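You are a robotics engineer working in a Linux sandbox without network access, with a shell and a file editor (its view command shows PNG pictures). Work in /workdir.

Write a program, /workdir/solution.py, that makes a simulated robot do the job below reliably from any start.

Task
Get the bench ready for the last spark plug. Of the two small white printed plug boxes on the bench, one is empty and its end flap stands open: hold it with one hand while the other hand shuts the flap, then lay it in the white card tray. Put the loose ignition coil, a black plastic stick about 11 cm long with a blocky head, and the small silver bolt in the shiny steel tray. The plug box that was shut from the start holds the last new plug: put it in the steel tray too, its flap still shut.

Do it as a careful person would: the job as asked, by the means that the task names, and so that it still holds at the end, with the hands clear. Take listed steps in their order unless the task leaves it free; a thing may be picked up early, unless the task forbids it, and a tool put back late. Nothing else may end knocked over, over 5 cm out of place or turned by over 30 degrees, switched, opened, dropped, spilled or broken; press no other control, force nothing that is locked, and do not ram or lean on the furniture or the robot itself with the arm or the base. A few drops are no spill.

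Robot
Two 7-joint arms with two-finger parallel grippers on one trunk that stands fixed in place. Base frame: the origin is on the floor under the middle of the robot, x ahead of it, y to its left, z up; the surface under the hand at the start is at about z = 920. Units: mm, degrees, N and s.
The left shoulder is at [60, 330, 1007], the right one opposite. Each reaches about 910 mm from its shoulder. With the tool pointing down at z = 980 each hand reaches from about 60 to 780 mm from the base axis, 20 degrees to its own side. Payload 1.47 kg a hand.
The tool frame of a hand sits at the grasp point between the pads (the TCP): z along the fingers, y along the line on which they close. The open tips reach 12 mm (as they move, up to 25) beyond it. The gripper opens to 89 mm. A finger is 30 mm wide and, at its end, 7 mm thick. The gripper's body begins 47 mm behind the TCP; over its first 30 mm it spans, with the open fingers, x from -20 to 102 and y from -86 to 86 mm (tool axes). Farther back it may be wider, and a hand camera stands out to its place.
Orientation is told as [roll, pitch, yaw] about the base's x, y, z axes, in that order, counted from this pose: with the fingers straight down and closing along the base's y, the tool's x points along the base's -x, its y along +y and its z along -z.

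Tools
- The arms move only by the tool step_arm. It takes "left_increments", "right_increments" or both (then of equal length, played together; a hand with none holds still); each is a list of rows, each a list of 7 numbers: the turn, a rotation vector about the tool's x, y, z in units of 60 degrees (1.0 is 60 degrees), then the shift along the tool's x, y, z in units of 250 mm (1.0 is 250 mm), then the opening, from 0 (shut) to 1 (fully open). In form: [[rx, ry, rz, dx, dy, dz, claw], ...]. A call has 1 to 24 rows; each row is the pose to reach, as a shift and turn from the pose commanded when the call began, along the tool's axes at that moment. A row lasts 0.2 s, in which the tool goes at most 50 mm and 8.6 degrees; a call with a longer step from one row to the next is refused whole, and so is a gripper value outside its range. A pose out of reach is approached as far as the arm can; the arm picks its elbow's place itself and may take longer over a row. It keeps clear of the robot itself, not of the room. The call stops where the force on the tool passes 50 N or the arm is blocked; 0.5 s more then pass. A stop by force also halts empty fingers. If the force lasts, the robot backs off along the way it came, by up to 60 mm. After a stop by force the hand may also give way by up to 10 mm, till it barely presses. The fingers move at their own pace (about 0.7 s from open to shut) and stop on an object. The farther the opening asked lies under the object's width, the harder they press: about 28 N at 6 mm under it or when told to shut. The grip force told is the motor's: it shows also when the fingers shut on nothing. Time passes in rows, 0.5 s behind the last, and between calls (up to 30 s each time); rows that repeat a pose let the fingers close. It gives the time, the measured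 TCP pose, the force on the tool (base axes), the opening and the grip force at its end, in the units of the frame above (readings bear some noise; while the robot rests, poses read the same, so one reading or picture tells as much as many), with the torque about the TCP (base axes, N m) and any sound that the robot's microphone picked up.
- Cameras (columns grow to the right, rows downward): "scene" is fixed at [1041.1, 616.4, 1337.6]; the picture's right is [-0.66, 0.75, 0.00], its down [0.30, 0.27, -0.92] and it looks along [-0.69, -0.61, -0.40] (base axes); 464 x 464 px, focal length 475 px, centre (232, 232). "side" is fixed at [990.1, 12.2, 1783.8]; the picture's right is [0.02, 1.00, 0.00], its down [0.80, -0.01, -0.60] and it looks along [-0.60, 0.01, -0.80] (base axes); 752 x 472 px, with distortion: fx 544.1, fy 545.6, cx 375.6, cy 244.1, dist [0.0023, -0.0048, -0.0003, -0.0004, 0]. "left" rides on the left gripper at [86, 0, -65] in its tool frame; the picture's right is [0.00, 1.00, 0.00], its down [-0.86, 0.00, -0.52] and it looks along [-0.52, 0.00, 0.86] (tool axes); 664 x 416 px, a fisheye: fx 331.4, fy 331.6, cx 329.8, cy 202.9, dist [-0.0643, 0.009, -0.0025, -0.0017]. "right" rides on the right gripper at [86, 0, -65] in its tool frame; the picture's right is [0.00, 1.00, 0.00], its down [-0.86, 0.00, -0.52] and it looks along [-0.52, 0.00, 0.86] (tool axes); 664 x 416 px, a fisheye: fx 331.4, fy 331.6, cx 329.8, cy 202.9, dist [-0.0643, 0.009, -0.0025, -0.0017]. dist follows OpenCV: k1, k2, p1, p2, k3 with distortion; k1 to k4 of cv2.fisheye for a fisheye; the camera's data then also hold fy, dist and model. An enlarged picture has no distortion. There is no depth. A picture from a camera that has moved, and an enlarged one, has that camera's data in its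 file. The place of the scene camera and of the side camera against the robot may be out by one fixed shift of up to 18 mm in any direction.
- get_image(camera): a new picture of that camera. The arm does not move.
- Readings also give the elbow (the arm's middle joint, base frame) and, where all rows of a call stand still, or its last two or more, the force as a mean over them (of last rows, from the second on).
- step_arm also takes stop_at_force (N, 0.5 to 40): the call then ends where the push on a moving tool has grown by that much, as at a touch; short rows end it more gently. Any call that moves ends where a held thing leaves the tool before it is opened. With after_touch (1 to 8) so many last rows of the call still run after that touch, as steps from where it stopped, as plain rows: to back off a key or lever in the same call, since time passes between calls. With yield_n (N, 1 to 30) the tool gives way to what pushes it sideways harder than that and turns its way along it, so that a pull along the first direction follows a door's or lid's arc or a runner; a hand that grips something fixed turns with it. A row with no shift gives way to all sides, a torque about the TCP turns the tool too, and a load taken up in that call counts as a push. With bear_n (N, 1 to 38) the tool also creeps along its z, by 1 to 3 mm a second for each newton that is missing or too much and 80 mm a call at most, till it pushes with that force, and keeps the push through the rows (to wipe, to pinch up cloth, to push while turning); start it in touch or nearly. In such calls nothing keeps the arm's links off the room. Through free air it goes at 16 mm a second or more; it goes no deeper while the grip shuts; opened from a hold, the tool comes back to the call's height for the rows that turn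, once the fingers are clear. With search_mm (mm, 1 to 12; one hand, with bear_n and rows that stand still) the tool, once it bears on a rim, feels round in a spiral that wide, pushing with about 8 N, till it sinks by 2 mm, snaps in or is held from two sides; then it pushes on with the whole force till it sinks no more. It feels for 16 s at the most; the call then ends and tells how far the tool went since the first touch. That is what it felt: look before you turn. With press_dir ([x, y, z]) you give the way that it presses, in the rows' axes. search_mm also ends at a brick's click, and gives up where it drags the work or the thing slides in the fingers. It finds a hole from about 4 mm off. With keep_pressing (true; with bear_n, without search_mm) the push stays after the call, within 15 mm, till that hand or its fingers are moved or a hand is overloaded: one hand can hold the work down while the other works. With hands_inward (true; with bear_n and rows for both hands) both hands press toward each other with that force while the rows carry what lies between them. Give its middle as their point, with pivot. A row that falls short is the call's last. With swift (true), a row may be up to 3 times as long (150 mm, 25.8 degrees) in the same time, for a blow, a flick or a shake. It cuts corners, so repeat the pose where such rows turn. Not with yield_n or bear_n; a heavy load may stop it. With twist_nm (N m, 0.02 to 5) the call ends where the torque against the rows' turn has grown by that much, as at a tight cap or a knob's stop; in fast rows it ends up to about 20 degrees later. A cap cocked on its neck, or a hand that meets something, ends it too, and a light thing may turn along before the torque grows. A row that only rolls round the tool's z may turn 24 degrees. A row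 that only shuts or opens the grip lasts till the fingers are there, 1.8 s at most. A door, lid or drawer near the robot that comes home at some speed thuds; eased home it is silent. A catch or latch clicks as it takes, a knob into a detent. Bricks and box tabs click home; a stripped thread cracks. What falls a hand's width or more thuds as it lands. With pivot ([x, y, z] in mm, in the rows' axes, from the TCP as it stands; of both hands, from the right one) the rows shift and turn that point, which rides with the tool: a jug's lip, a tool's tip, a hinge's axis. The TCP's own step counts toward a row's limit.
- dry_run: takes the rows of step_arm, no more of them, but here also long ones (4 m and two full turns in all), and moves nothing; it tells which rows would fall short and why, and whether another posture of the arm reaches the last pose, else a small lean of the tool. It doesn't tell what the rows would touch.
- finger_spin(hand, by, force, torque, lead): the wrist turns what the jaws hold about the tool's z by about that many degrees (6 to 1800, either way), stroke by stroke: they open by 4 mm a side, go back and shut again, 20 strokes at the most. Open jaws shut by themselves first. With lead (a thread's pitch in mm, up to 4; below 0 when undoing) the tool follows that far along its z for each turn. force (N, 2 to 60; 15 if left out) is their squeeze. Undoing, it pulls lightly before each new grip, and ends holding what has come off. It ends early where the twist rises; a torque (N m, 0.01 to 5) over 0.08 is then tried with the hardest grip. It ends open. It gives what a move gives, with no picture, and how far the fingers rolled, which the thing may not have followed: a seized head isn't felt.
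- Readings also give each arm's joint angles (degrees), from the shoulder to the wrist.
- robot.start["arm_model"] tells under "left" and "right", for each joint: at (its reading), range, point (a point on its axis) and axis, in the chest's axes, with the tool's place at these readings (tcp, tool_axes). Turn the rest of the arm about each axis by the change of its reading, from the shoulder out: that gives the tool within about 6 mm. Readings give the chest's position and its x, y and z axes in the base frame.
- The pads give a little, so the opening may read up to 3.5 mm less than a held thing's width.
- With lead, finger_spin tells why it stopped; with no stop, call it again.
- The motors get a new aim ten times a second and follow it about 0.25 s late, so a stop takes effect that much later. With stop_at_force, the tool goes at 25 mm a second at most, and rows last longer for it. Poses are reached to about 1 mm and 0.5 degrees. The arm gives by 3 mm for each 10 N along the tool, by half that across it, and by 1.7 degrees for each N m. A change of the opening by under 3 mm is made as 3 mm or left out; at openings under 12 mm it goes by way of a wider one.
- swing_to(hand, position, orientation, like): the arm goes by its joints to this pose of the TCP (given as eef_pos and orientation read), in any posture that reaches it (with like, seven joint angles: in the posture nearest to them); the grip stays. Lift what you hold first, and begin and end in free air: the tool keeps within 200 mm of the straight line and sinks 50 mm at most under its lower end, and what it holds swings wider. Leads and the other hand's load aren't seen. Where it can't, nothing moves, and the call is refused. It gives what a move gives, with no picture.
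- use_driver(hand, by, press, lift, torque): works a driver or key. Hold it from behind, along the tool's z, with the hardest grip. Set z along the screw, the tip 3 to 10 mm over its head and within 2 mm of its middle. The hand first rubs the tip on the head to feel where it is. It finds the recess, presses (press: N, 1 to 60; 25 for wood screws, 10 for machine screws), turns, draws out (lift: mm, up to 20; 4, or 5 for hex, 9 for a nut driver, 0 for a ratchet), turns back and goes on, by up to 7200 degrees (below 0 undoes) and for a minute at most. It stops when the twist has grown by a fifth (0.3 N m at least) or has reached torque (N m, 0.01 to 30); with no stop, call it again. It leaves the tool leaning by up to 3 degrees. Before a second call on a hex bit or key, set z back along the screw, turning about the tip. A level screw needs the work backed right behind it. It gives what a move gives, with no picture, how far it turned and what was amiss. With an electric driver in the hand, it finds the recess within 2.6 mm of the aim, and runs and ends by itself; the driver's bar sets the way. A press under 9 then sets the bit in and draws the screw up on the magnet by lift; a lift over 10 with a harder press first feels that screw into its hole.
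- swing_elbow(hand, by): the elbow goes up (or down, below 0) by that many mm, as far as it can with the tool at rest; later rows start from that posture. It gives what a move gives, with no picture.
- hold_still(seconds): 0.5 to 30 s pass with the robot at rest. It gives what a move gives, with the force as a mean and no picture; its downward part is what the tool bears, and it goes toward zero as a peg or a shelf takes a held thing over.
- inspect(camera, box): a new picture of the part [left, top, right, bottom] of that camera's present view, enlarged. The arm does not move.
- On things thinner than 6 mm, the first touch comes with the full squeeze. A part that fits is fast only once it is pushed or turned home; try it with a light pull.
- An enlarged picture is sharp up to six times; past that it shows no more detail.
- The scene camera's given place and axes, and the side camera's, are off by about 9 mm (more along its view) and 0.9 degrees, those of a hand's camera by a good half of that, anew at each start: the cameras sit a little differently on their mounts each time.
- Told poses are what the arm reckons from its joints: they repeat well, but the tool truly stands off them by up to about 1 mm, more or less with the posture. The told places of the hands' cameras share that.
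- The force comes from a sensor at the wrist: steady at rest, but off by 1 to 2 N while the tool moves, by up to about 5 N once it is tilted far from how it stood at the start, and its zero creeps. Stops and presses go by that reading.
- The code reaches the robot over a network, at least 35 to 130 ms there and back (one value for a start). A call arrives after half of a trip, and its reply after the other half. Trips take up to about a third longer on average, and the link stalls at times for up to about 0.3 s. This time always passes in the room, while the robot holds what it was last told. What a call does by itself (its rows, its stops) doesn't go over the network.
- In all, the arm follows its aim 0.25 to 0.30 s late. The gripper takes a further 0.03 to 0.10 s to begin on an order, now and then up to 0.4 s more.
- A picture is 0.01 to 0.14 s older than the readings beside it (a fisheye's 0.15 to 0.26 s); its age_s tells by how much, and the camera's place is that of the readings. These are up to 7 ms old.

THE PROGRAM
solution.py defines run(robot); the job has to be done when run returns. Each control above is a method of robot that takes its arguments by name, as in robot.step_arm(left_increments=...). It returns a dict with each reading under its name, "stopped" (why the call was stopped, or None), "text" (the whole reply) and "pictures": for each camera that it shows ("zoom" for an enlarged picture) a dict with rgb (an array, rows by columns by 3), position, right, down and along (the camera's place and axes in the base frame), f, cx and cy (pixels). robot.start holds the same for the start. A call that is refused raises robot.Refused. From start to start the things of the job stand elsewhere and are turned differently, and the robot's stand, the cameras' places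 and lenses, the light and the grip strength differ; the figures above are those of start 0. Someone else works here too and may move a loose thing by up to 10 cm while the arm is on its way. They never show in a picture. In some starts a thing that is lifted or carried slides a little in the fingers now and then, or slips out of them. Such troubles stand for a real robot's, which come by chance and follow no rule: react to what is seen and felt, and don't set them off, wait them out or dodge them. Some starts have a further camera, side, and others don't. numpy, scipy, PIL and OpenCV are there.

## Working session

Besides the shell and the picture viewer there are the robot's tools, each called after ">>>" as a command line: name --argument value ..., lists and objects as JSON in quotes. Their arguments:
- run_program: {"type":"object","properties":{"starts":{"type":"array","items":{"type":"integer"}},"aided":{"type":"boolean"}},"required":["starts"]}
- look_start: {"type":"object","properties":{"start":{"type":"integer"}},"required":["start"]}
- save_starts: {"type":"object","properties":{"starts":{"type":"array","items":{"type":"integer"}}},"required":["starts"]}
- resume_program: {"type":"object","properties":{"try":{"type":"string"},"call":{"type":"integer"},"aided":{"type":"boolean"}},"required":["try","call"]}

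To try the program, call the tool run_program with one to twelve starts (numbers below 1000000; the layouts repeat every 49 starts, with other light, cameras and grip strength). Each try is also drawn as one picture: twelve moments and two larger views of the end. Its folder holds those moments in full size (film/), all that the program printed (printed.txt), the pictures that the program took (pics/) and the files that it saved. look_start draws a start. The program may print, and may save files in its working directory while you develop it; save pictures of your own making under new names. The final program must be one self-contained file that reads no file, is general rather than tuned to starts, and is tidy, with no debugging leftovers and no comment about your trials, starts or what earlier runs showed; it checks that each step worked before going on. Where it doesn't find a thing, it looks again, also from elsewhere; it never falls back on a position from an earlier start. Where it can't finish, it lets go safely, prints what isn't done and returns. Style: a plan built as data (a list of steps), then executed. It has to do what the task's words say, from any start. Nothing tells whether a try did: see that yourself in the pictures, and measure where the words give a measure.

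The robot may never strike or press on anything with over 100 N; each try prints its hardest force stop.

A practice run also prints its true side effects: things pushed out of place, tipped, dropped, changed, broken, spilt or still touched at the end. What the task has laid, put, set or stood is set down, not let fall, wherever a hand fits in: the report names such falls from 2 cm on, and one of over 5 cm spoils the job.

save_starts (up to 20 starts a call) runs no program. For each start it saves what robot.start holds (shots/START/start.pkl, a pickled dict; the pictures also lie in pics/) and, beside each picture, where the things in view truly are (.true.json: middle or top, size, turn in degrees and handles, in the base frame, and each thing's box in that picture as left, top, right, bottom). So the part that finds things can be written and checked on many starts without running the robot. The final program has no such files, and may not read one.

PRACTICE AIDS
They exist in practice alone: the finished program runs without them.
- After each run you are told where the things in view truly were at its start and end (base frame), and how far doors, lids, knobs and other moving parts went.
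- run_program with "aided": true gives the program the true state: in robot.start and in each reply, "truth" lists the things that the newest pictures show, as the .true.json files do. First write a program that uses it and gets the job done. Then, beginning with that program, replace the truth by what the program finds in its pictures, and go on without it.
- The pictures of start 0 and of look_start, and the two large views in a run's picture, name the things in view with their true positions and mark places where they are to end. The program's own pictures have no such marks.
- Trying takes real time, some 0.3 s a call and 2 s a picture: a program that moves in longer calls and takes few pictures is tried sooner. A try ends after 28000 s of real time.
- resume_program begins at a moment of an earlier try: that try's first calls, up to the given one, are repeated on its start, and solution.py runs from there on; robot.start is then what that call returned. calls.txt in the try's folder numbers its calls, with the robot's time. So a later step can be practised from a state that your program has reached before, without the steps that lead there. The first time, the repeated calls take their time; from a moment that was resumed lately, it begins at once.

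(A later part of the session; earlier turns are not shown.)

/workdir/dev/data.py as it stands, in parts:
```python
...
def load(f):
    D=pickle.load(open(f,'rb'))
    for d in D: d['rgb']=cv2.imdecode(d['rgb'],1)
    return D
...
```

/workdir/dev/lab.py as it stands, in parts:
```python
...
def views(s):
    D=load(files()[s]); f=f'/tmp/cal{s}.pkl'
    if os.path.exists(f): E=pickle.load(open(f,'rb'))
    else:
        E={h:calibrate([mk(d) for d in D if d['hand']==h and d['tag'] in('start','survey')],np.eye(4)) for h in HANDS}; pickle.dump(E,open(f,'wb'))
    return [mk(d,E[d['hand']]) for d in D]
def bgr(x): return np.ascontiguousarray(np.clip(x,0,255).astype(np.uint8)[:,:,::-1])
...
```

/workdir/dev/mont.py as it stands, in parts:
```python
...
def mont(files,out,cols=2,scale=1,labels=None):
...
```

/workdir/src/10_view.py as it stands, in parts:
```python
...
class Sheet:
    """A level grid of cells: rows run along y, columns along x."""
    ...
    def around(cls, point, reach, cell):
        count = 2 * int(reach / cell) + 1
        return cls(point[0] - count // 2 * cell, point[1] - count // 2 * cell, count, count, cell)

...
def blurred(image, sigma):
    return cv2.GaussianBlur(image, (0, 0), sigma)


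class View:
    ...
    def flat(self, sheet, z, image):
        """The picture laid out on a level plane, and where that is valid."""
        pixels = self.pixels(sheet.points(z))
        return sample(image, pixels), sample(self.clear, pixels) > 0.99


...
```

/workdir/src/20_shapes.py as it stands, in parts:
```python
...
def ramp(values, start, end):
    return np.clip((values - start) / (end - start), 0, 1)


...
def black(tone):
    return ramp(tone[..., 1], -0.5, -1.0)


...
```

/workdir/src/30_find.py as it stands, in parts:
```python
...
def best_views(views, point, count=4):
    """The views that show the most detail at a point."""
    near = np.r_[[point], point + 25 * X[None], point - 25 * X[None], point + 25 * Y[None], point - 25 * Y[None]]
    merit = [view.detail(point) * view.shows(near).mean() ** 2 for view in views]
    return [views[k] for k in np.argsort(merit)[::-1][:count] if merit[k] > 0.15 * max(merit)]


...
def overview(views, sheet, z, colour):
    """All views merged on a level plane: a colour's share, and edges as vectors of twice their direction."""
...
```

View /workdir/start0/pics/000_side.png

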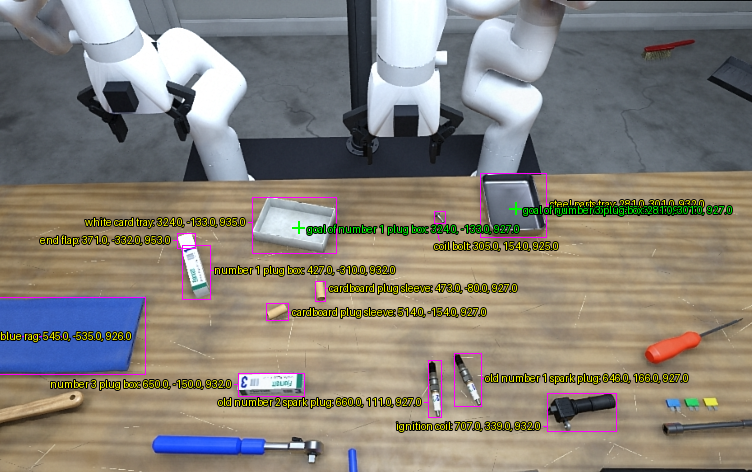

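```bash
cd /workdir; cat dev/tab.py; cat dev/mont.py; ls runs/009_start48 runs/009_start48/pics; python3 - <<'E'
import pickle
st=pickle.load(open('shots/0/start.pkl','rb'))
print(st.keys()); print(st['arm_model']); print(st['text'])
E
cat shots/0/pics/*side*.true.json | head -c 3500
```

```text
import json,glob,pickle,sys,os
def truth(s):
    T={}
    for f in sorted(glob.glob(f'/workdir/shots/{s}/pics/*.true.json')):
        for t in json.load(open(f))['things']:
            key=t['name']
            if key in('end flap',): key+=str(t['pivot'])
            if 'sleeve' in key: key+=str(t['centre'])
            T[key]=t
    return T
if __name__=='__main__':
  for s in range(60):
    if not os.path.exists(f'/workdir/shots/{s}'): continue
    T=truth(s); st=pickle.load(open(f'/workdir/shots/{s}/start.pkl','rb'))
    print('==',s,list(st['pictures']),st['left_eef_pos'],st['right_eef_pos'],st['chest position'],st['left_orientation'],st['right_orientation'])
    o=[]
    for k,t in sorted(T.items()):
        if 'flap' in k: o.append(f"flap{t['now']}")
        elif any(w in k for w in('box','tray','bolt','coil')): o.append(f"{k.replace('number ','').replace(' plug box','box').replace('ignition ','').replace('coil bolt','bolt').replace(' parts tray','').replace(' card tray','')}{[int(x) for x in t['centre']]}y{t['yaw']:.0f}")
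    print('  ',' '.join(o))
import sys,cv2,numpy as np
def mont(files,out,cols=2,scale=1,labels=None):
    ims=[cv2.imread(f) if isinstance(f,str) else f for f in files]
    ims=[cv2.resize(i,None,fx=scale,fy=scale,interpolation=cv2.INTER_AREA if scale<1 else cv2.INTER_CUBIC) for i in ims]
    h=max(i.shape[0] for i in ims); w=max(i.shape[1] for i in ims)
    rows=(len(ims)+cols-1)//cols
    M=np.zeros((rows*h,cols*w,3),np.uint8)
    for k,i in enumerate(ims):
        r,c=divmod(k,cols); M[r*h:r*h+i.shape[0],c*w:c*w+i.shape[1]]=i
        lab=labels[k] if labels else (files[k][-28:] if isinstance(files[k],str) else '')
        cv2.putText(M,str(lab),(c*w+3,r*h+14),0,0.45,(0,0,0),3); cv2.putText(M,str(lab),(c*w+3,r*h+14),0,0.45,(0,255,255),1)
    cv2.imwrite(out,M)
if __name__=='__main__':
    mont(sys.argv[4:],sys.argv[1],int(sys.argv[2]),float(sys.argv[3]))
runs/009_start48:
calls.txt
data.pkl
film
film.png
pics
printed.txt
solution.py

runs/009_start48/pics:
000_left.json
000_left.png
000_right.json
000_right.png
000_scene.json
000_scene.png
000_side.json
000_side.png
006_right.json
006_right.png
009_right.json
009_right.png
013_right.json
013_right.png
016_right.json
016_right.png
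020_right.json
020_right.png
021_zoom.json
021_zoom.png
025_right.json
025_right.png
026_zoom.json
026_zoom.png
030_right.json
030_right.png
036_left.json
036_left.png
039_left.json
039_left.png
043_left.json
043_left.png
046_left.json
046_left.png
050_left.json
050_left.png
054_left.json
054_left.png
055_zoom.json
055_zoom.png
059_left.json
059_left.png
060_zoom.json
060_zoom.png
dict_keys(['stopped', 'text', 'clock', 'left_eef_pos', 'left_orientation', 'left_contact_force', 'left_moment', 'left_finger_gap', 'left_grasp_force', 'left_joint angles', 'left_elbow', 'right_eef_pos', 'right_orientation', 'right_contact_force', 'right_moment', 'right_finger_gap', 'right_grasp_force', 'right_joint angles', 'right_elbow', 'chest position', 'chest axes', 'pictures', 'arm_model'])
{'left': {'at': [36.74, -6.58, 2.34, 88.28, 0.26, 98.32, -140.93], 'range': [[-175.0, 175.0], [-116.0, 118.0], [-175.0, 175.0], [-3.0, 181.0], [-175.0, 175.0], [-95.0, 178.0], [-175.0, 175.0]], 'point': [[60.0, 330.0, 0.0], [60.0, 330.0, 0.0], [33.1, 350.1, 291.1], [73.6, 317.2, 297.1], [327.7, 110.2, 423.2], [327.7, 110.2, 423.2], [386.6, 62.3, 326.1]], 'axis': [[0.0, 0.0, -1.0], [0.5982, 0.8013, 0.0], [0.0918, -0.0685, -0.9934], [0.6302, 0.7764, 0.0047], [-0.7679, 0.6242, -0.1442], [0.6307, 0.776, 0.0002], [0.0002, -0.0004, 1.0]], 'slides': [False, False, False, False, False, False, False], 'tcp': [386.6, 62.3, 176.3], 'tool_axes': [[-1.0, 0.0005, 0.0002], [0.0005, 1.0, 0.0004], [-0.0002, 0.0004, -1.0]]}, 'right': {'at': [70.57, -50.21, -31.67, 109.49, -26.14, 113.75, -142.2], 'range': [[-175.0, 175.0], [-116.0, 118.0], [-175.0, 175.0], [-3.0, 181.0], [-175.0, 175.0], [-95.0, 178.0], [-175.0, 175.0]], 'point': [[60.0, -330.0, 0.0], [60.0, -330.0, 0.0], [-14.9, -542.3, 187.5], [20.6, -524.5, 221.9], [267.0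, -376.4, 423.5], [267.0, -376.4, 423.5], [327.0, -329.7, 326.5]], 'axis': [[0.0, 0.0, 1.0], [-0.9431, 0.3326, 0.0], [-0.2555, -0.7246, 0.64], [-0.6909, 0.6, 0.4034], [0.7228, 0.5614, 0.4029], [-0.6135, 0.7897, 0.0003], [0.0, 0.0003, -1.0]], 'slides': [False, False, False, False, False, False, False], 'tcp': [327.0, -329.7, 176.7], 'tool_axes': [[-1.0, -0.0008, 0.0], [-0.0008, 1.0, 0.0003], [0.0, 0.0003, -1.0]]}}
clock: 0.0
left_eef_pos: [386.5, 62.2, 1183.3]
left_orientation: [0.0, 0.0, 0.0]
left_contact_force: [0.0, 0.0, 0.0]
left_moment: [0.0, 0.0, 0.0]
left_finger_gap: 88.8
left_grasp_force: 0.1
left_joint angles: [36.7, -6.6, 2.3, 88.3, 0.3, 98.3, -140.9]
left_elbow: [73.9, 317.0, 1303.9]
right_eef_pos: [327.1, -329.8, 1183.7]
right_orientation: [0.0, 0.0, 0.0]
right_contact_force: [0.0, 0.0, 0.0]
right_moment: [0.0, 0.0, 0.0]
right_finger_gap: 88.8
right_grasp_force: 0.1
right_joint angles: [70.6, -50.2, -31.7, 109.5, -26.1, 113.8, -142.2]
right_elbow: [21.2, -524.9, 1228.9]
chest position: [-0.0, 0.0, 1007.1]
chest axes: [[1.0, 0.0, 0.0], [0.0, 1.0, 0.0], [0.0, 0.0, 1.0]]
{"time_s": 0.0, "things": [{"name": "number 1 plug box", "centre": [427.0, -310.0, 932.0], "size": [100.0, 25.0, 25.0], "yaw": -158.0, "tilt": 0, "foot_top_z": [920.0, 945.0], "box": [182, 245, 210, 299]}, {"name": "end flap", "centre": [371.0, -332.0, 953.0], "handles": [[365.0, -335.0, 959.0]], "moves": "turns", "axis": [-0.37, 0.93, 0.0], "pivot": [380.0, -329.0, 945.0], "now": 130.0, "shut_open": [0.0, 170.0], "box": [177, 233, 195, 248]}, {"name": "white card tray", "centre": [324.0, -133.0, 935.0], "size": [140.0, 90.0, 30.0], "yaw": 76.0, "tilt": 0, "foot_top_z": [920.0, 950.0], "box": [252, 197, 336, 253]}, {"name": "coil bolt", "centre": [305.0, 154.0, 925.0], "size": [12.0, 12.0, 27.0],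 "yaw": -90.0, "tilt": 81, "foot_top_z": [916.0, 934.0], "box": [434, 211, 445, 223]}, {"name": "steel parts tray", "centre": [281.0, 301.0, 932.0], "size": [150.0, 110.0, 25.0], "yaw": 0.0, "tilt": 0, "foot_top_z": [920.0, 945.0], "box": [480, 173, 546, 237]}, {"name": "ignition coil", "centre": [707.0, 339.0, 932.0], "size": [25.0, 48.0, 105.0], "yaw": -82.0, "tilt": 89, "foot_top_z": [918.0, 946.0], "box": [547, 393, 616, 431]}, {"name": "number 3 plug box", "centre": [650.0, -150.0, 932.0], "size": [100.0, 25.0, 25.0], "yaw": -90.0, "tilt": 0, "foot_top_z": [920.0, 945.0], "box": [238, 373, 304, 396]}, {"name": "cardboard plug sleeve", "centre": [473.0, -80.0, 927.0], "size": [16.0, 16.0, 33.0], "yaw": -80.0, "tilt": 90, "foot_top_z": [917.0, 938.0], "box": [315, 281, 325, 301]}, {"name": "cardboard plug sleeve", "centre": [514.0, -154.0, 927.0], "size": [16.0, 16.0, 33.0], "yaw": -150.0, "tilt": 90, "foot_top_z": [917.0, 938.0], "box": [266, 303, 288, 320]}, {"name": "old number 2 spark plug", "centre": [660.0, 111.0, 927.0], "size": [16.0, 15.0, 92.0], "yaw": 96.0, "tilt": 92, "foot_top_z": [914.0, 940.0], "box": [428, 360, 441, 417]}, {"name": "old number 1 spark plug", "centre": [646.0, 166.0, 927.0], "size": [16.0, 15.0, 92.0], "yaw": 113.0, "tilt": 92, "foot_top_z": [914.0, 940.0], "box": [454, 353, 481, 406]}, {"name": "blue rag", "centre": [545.0, -535.0, 926.0], "corners": [[614.0, -674.0, 923.0], [615.0, -393.0, 923.0], [476.0, -396.0, 923.0], [473.0, -677.0, 923.0]], "top_z": 933.0, "own_corners": [[473.0, -677.0, 923.0], [478.0, -676.0, 929.0], [480.0, -395.0, 929.0], [476.0, -396.0, 923.0]], "lies_open": 0.53, "box": [-13, 297, 145, 374]}, {"name": "end flap", "centre": [650.0, -200.0, 932.0], "handles": [[650.0, -201.0, 924.0]], "moves": "turns", "axis":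 [-1.0, 0.0, 0.0], "pivot": [650.0, -201.0, 945.0], "now": 0.0, "shut_open": [0.0, 170.0]}]}
```

```bash
cd /workdir; P=runs/009_start48/pics; python3 dev/mont.py /tmp/m.png 3 0.75 $P/006_right.png $P/009_right.png $P/013_right.png $P/016_right.png $P/036_left.png $P/039_left.png $P/043_left.png $P/046_left.png $P/020_right.png $P/050_left.png $P/054_left.png $P/059_left.png; python3 dev/tab.py | grep -v == | head -49
```

```text
   bolt[305, 154, 925]y-90 flap130.0 flap0.0 coil[707, 339, 932]y-82 1box[427, -310, 932]y-158 3box[650, -150, 932]y-90 steel[281, 301, 932]y0 white[324, -133, 935]y76
   bolt[405, 103, 925]y-90 flap130.0 coil[807, 289, 932]y-82 1box[592, -349, 932]y129 3box[750, -200, 932]y-90 steel[544, 73, 932]y-141 white[452, -136, 935]y-177
   bolt[355, 153, 925]y-90 flap130.0 coil[757, 339, 932]y-82 1box[645, -351, 932]y-165 3box[700, -150, 932]y-90 steel[468, 304, 932]y-104 white[345, -260, 935]y-81
   bolt[305, 203, 925]y-90 flap130.0 flap0.0 coil[707, 389, 932]y-82 1box[477, -275, 932]y174 3box[650, -100, 932]y-90 steel[550, 359, 932]y107 white[341, 15, 935]y52
   bolt[355, 153, 925]y-90 flap130.0 coil[757, 339, 932]y-82 1box[637, -143, 932]y113 3box[700, -150, 932]y-90 steel[606, 305, 932]y-71 white[389, -24, 935]y-20
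   bolt[355, 204, 925]y-90 flap130.0 flap0.0 coil[757, 389, 932]y-82 1box[469, -271, 932]y-111 3box[700, -100, 932]y-90 steel[401, 422, 932]y119 white[384, 23, 935]y-95
   bolt[305, 203, 925]y-90 flap130.0 coil[707, 389, 932]y-82 1box[655, -240, 932]y120 3box[650, -100, 932]y-90 steel[483, 297, 932]y-176 white[309, -218, 935]y43
   bolt[305, 204, 925]y-90 flap130.0 coil[707, 389, 932]y-82 1box[393, -237, 932]y164 3box[650, -100, 932]y-90 steel[428, 350, 932]y98 white[319, -73, 935]y6
   bolt[355, 154, 925]y-90 flap130.0 coil[757, 339, 932]y-82 1box[485, -338, 932]y-1 3box[700, -150, 932]y-90 steel[383, 278, 932]y-100 white[410, -28, 935]y26
   bolt[355, 103, 925]y-90 flap130.0 coil[757, 289, 932]y-82 1box[627, -284, 932]y-48 3box[700, -200, 932]y-90 steel[485, 58, 932]y168 white[458, -303, 935]y-168
   bolt[355, 203, 925]y-90 flap130.0 coil[757, 389, 932]y-82 1box[486, -284, 932]y14 3box[700, -100, 932]y-90 steel[586, 332, 932]y165 white[408, 94, 935]y-150
   bolt[405, 153, 925]y-90 flap130.0 coil[807, 339, 932]y-82 1box[545, -244, 932]y15 3box[750, -150, 932]y-90 steel[611, 228, 932]y-73 white[366, -67, 935]y-30
   bolt[355, 153, 925]y-90 flap130.0 coil[757, 339, 932]y-82 1box[681, -348, 932]y-24 3box[700, -150, 932]y-90 steel[359, -1, 932]y88 white[383, -167, 935]y22
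   bolt[305, 103, 925]y-90 flap130.0 coil[707, 289, 932]y-82 1box[403, -326, 932]y142 3box[650, -200, 932]y-90 steel[490, 261, 932]y-89 white[305, -175, 935]y176
   bolt[355, 153, 925]y-90 flap130.0 coil[757, 339, 932]y-82 1box[526, -287, 932]y-91 3box[700, -150, 932]y-90 steel[489, 279, 932]y67 white[334, -132, 935]y40
   bolt[355, 103, 925]y-90 flap130.0 coil[757, 289, 932]y-82 1box[422, -446, 932]y-120 3box[700, -200, 932]y-90 steel[485, 123, 932]y69 white[417, -234, 935]y-155
   bolt[355, 203, 925]y-90 flap130.0 flap0.0 coil[757, 389, 932]y-82 1box[447, -288, 932]y-22 3box[700, -100, 932]y-90 steel[592, 343, 932]y109 white[475, 142, 935]y95
   bolt[355, 153, 925]y-90 flap130.0 coil[757, 339, 932]y-82 1box[637, -283, 932]y86 3box[700, -150, 932]y-90 steel[485, 199, 932]y-50 white[332, -52, 935]y1
   bolt[305, 154, 925]y-90 flap130.0 coil[707, 339, 932]y-82 1box[629, -344, 932]y166 3box[650, -150, 932]y-90 steel[326, 290, 932]y-102 white[288, -56, 935]y-59
   bolt[405, 103, 925]y-90 flap130.0 coil[807, 289, 932]y-82 1box[689, -126, 932]y-95 3box[750, -200, 932]y-90 steel[411, 200, 932]y-178 white[350, -298, 935]y50
   bolt[355, 154, 925]y-90 flap130.0 coil[757, 339, 932]y-82 1box[676, -319, 932]y-15 3box[700, -150, 932]y-90 steel[417, 303, 932]y46 white[405, -161, 935]y-122
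   bolt[355, 153, 925]y-90 flap130.0 flap0.0 coil[757, 339, 932]y-82 1box[401, -259, 932]y-164 3box[700, -150, 932]y-90 steel[472, 62, 932]y-89 white[296, -25, 935]y26
   bolt[405, 154, 925]y-90 flap130.0 coil[807, 339, 932]y-82 1box[650, -70, 932]y48 3box[750, -150, 932]y-90 steel[494, 326, 932]y96 white[399, 63, 935]y-2
   bolt[355, 103, 925]y-90 flap130.0 coil[757, 289, 932]y-82 1box[575, -338, 932]y85 3box[700, -200, 932]y-90 steel[540, 110, 932]y87 white[324, -282, 935]y-8
   bolt[355, 153, 925]y-90 flap130.0 flap0.0 coil[757, 339, 932]y-82 1box[547, -299, 932]y-151 3box[700, -150, 932]y-90 steel[617, 294, 932]y139 white[448, 13, 935]y-165
   bolt[305, 153, 925]y-90 flap130.0 flap0.0 coil[707, 339, 932]y-82 1box[480, -373, 932]y5 3box[650, -150, 932]y-90 steel[431, 304, 932]y124 white[395, -202, 935]y-72
   bolt[355, 204, 925]y-90 flap130.0 flap0.0 coil[757, 389, 932]y-82 1box[511, -225, 932]y23 3box[700, -100, 932]y-90 steel[606, 393, 932]y-35 white[347, 22, 935]y-135
   bolt[355, 203, 925]y-90 flap130.0 coil[757, 389, 932]y-82 1box[444, -361, 932]y-67 3box[700, -100, 932]y-90 steel[493, 164, 932]y-16 white[416, -207, 935]y-52
   bolt[305, 103, 925]y-90 flap130.0 coil[707, 289, 932]y-82 1box[662, -400, 932]y82 3box[650, -200, 932]y-90 steel[513, 40, 932]y-85 white[289, -77, 935]y-73
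   bolt[355, 103, 925]y-90 flap130.0 coil[757, 289, 932]y-82 1box[566, -285, 932]y-21 3box[700, -200, 932]y-90 steel[465, 203, 932]y-178 white[321, -4, 935]y-149
   bolt[355, 153, 925]y-90 flap130.0 coil[757, 339, 932]y-82 1box[423, -322, 932]y52 3box[700, -150, 932]y-90 steel[488, 93, 932]y-177 white[426, -184, 935]y170
   bolt[355, 153, 925]y-90 flap130.0 coil[757, 339, 932]y-82 1box[463, -252, 932]y135 3box[700, -150, 932]y-90 steel[550, 58, 932]y10 white[310, 45, 935]y-115
   bolt[355, 103, 925]y-90 flap130.0 coil[757, 289, 932]y-82 1box[797, -417, 932]y-179 3box[700, -200, 932]y-90 steel[560, 271, 932]y75 white[341, -55, 935]y-173
   bolt[405, 154, 925]y-90 flap130.0 flap0.0 coil[807, 339, 932]y-82 1box[701, -274, 932]y-150 3box[750, -150, 932]y-90 steel[370, 279, 932]y-165 white[435, -135, 935]y63
   bolt[355, 203, 925]y-90 flap130.0 flap0.0 coil[757, 389, 932]y-82 1box[440, -325, 932]y69 3box[700, -100, 932]y-90 steel[452, 271, 932]y80 white[400, 35, 935]y50
   bolt[305, 153, 925]y-90 flap130.0 flap0.0 coil[707, 339, 932]y-82 1box[518, -241, 932]y-95 3box[650, -150, 932]y-90 steel[424, 331, 932]y-59 white[318, -271, 935]y-79
   bolt[405, 203, 925]y-90 flap130.0 coil[807, 389, 932]y-82 1box[757, -193, 932]y178 3box[750, -100, 932]y-90 steel[471, 391, 932]y-15 white[404, 28, 935]y-33
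   bolt[305, 203, 925]y-90 flap130.0 flap0.0 coil[707, 389, 932]y-82 1box[421, -332, 932]y-82 3box[650, -100, 932]y-90 steel[424, 238, 932]y-29 white[290, -205, 935]y-104
   bolt[405, 204, 925]y-90 flap130.0 coil[807, 389, 932]y-82 1box[679, -204, 932]y146 3box[750, -100, 932]y-90 steel[500, 338, 932]y57 white[348, 49, 935]y-120
   bolt[355, 203, 925]y-90 flap130.0 coil[757, 389, 932]y-82 1box[687, -285, 932]y145 3box[700, -100, 932]y-90 steel[552, 363, 932]y125 white[311, 11, 935]y-95
   bolt[405, 154, 925]y-90 flap130.0 coil[807, 339, 932]y-82 1box[518, -434, 932]y-103 3box[750, -150, 932]y-90 steel[380, 276, 932]y73 white[556, 94, 935]y155
   bolt[405, 203, 925]y-90 flap130.0 coil[807, 389, 932]y-82 1box[777, -325, 932]y-121 3box[750, -100, 932]y-90 steel[588, 213, 932]y-60 white[367, -121, 935]y141
   bolt[305, 103, 925]y-90 flap130.0 coil[707, 289, 932]y-82 1box[663, -412, 932]y-71 3box[650, -200, 932]y-90 steel[435, 239, 932]y-32 white[334, -147, 935]y94
   bolt[405, 203, 925]y-90 flap130.0 coil[807, 389, 932]y-82 1box[501, -262, 932]y-96 3box[750, -100, 932]y-90 steel[564, 246, 932]y28 white[378, -131, 935]y153
   bolt[405, 204, 925]y-90 flap130.0 coil[807, 389, 932]y-82 1box[652, -177, 932]y14 3box[750, -100, 932]y-90 steel[597, 244, 932]y-92 white[415, -214, 935]y178
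   bolt[355, 153, 925]y-90 flap130.0 coil[757, 339, 932]y-82 1box[464, -214, 932]y-2 3box[700, -150, 932]y-90 steel[507, 190, 932]y-174 white[378, -39, 935]y-162
   bolt[505, 103, 925]y-90 flap130.0 coil[907, 289, 932]y-82 1box[600, -289, 932]y136 3box[850, -200, 932]y-90 steel[553, 229, 932]y-9 white[477, -158, 935]y18
   bolt[355, 153, 925]y-90 flap130.0 flap0.0 coil[757, 339, 932]y-82 1box[471, -420, 932]y133 3box[700, -150, 932]y-90 steel[375, 295, 932]y37 white[371, -150, 935]y-24
   bolt[305, 154, 925]y-90 flap130.0 flap0.0 coil[707, 339, 932]y-82 1box[378, -202, 932]y-61 3box[650, -150, 932]y-90 steel[323, 302, 932]y157 white[340, -65, 935]y-176
```

View /tmp/m.png

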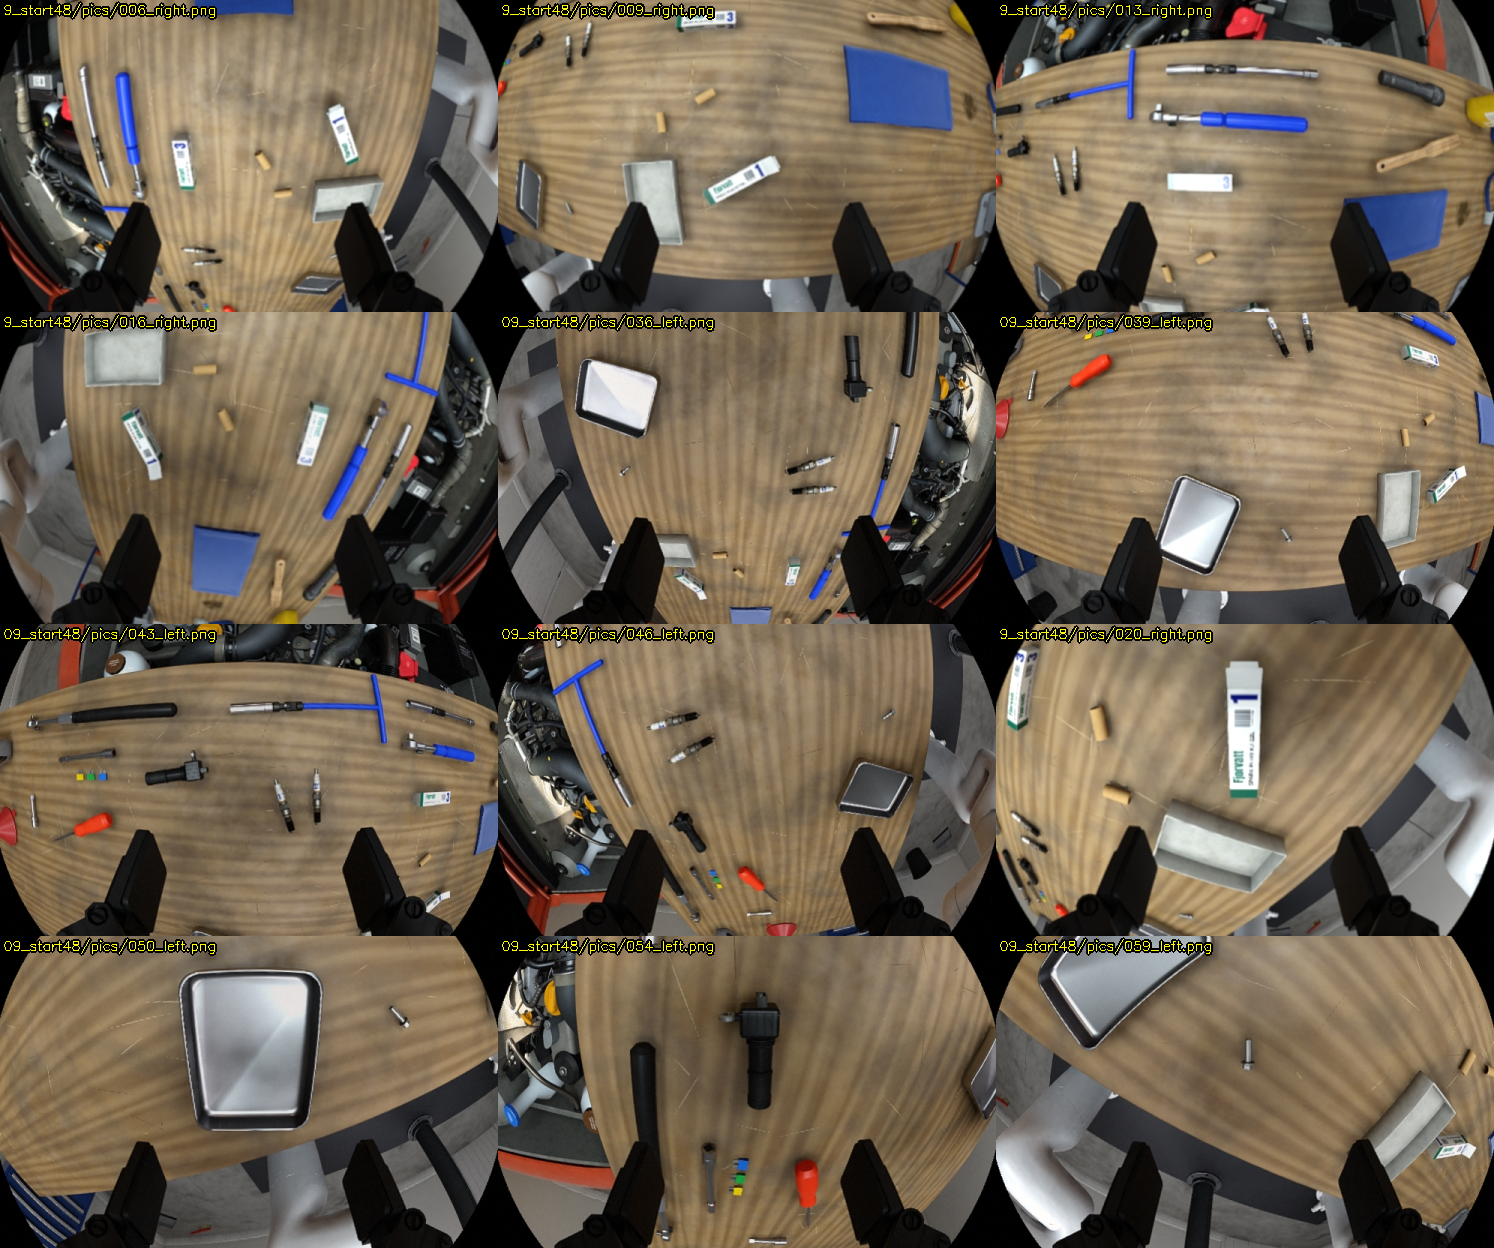

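```bash
cd /workdir; python3 - <<'E'
import re
s=open('src/20_shapes.py').read()
s=s.replace("return ramp(tone[..., 1], -0.5, -1.0)","return ramp(tone[..., 1], -0.3, -0.7) * ramp(tone[..., 0], 0.0, 0.12) * ramp(tone[..., 0], 1.2, 0.9)")
open('src/20_shapes.py','w').write(s)
E
cat > dev/ev2.py <<'E'
exec(open('/workdir/dev/ev.py').read().split("if __name__")[0])
ims=[]
for s in (1,4,12,21,32,36,46,48):
    V=views(s); T=V[-1].truth; S=[v for v in V if v.tag in('start','survey')]
    c=overview(S,WORK_AREA,BENCH+8,clutter)[...,0]
    ims.append(np.dstack([(255*np.clip(c,0,1)).astype(np.uint8).T[::-1,::-1]]*3).copy())
mont(ims,'/tmp/m.png',2,1.0,labels=[1,4,12,21,32,36,46,48])
E
time python3 dev/ev2.py
```

```text
real	0m25.444s
user	0m26.719s
sys	0m0.895s
```

View /tmp/m.png

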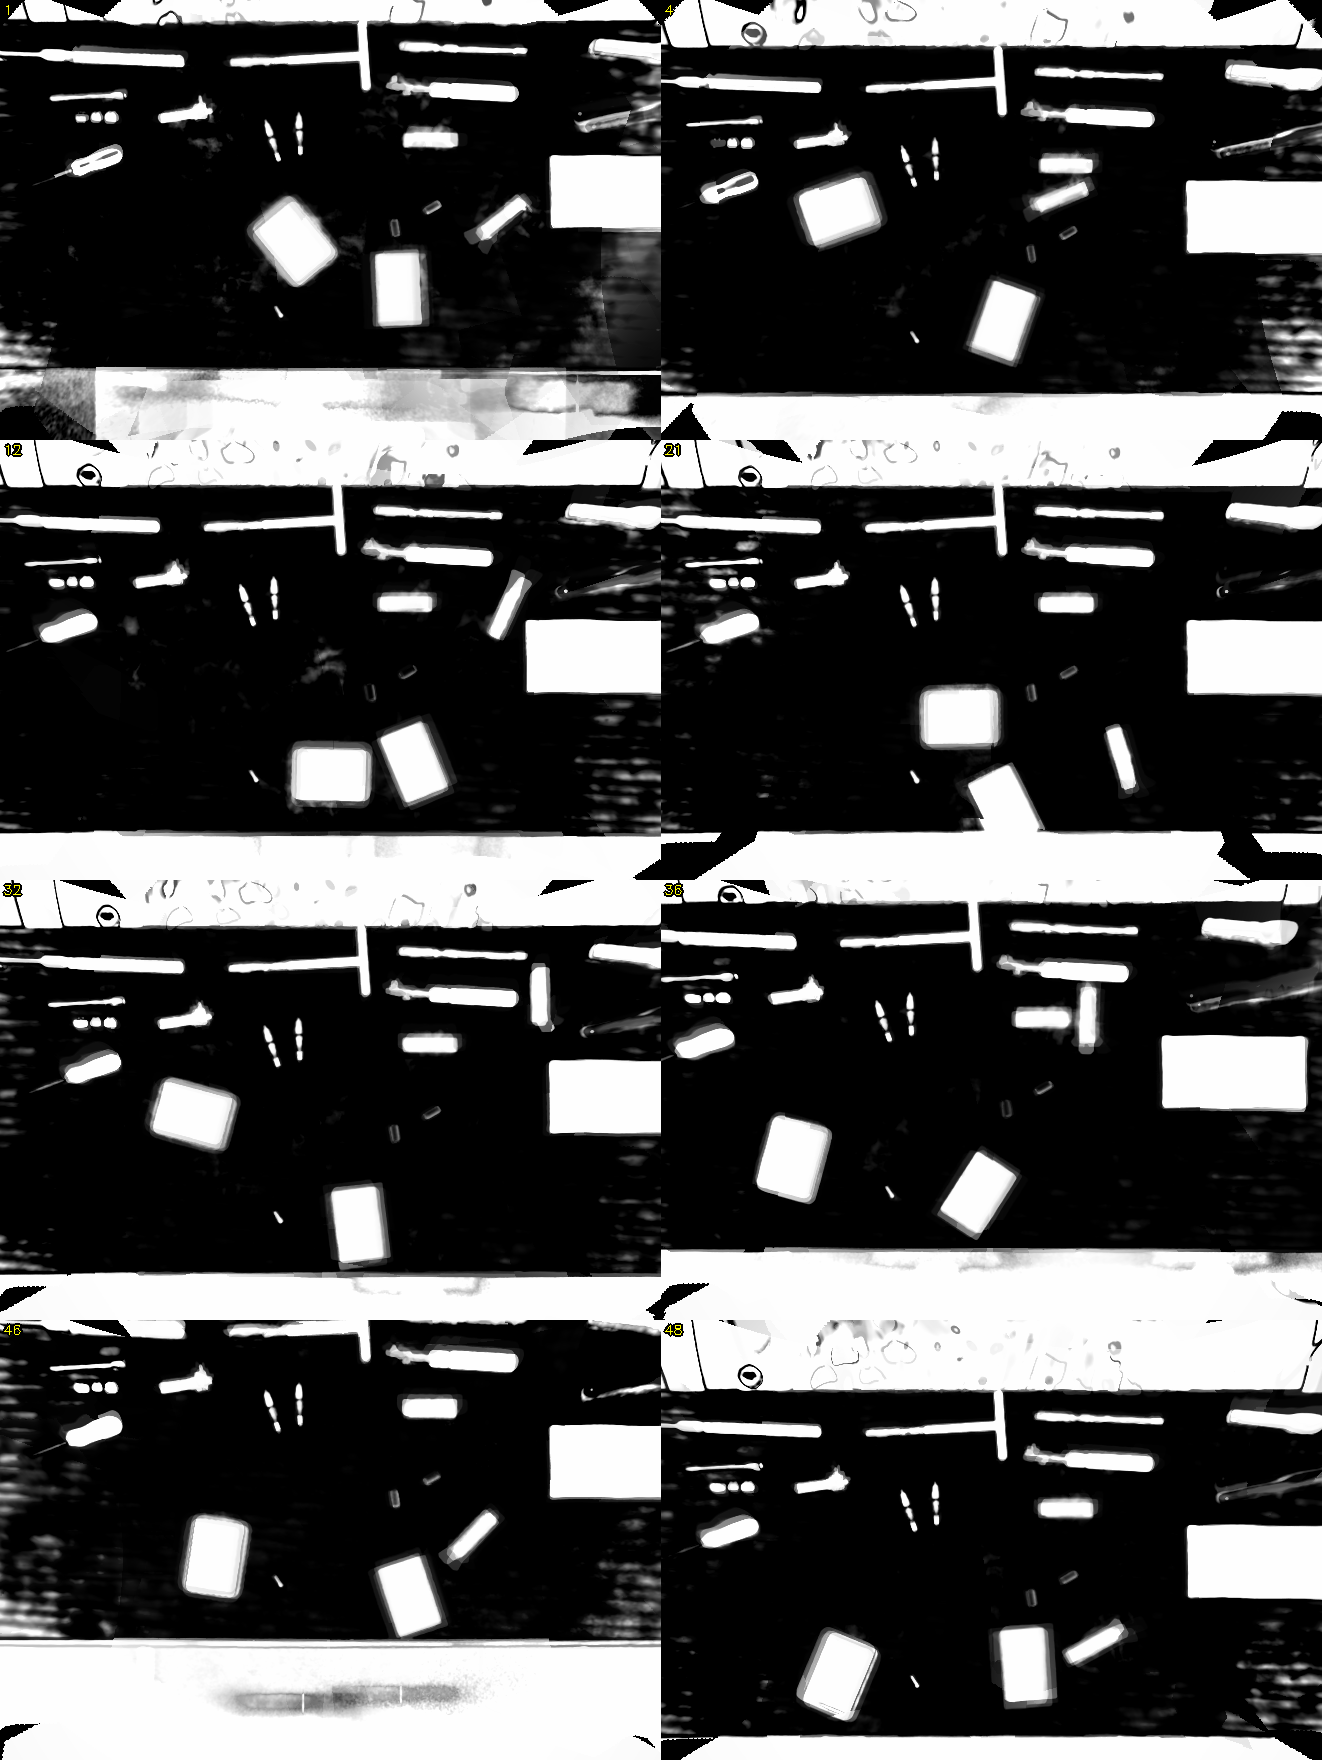

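```bash
cd /workdir; cat > dev/ev3.py <<'E'
exec(open('/workdir/dev/ev.py').read().split("if __name__")[0])
ims=[]
for s in (1,4,12,21,32,36,46,48):
    V=views(s); T=V[-1].truth; S=[v for v in V if v.tag in('start','survey')]
    c=np.array(T['cardboard plug sleeve']['centre'],float); sh=Sheet.around(c,110,1.0)
    v=best_views(S,c)[0]
    rgb,_=v.flat(sh,BENCH+12,v.rgb); t,_=v.flat(sh,BENCH+12,v.tone)
    logs=np.log(blurred(rgb,1.0)+10); g=logs[...,1]-(logs[...,0]+logs[...,2])/2; g-=np.median(g)
    e=np.linalg.norm(overview(S,sh,BENCH+8,clutter)[...,1:],axis=-1)
    ims+=[bgr(rgb),bgr(np.dstack([128+400*t[...,0]]*3)),bgr(np.dstack([128+250*t[...,1]]*3)),bgr(np.dstack([128+1500*g]*3)),bgr(np.dstack([255*e]*3))]
mont(ims,'/tmp/m.png',5,0.85)
E
time python3 dev/ev3.py
```

```text
real	0m5.404s
user	0m5.174s
sys	0m0.413s
```

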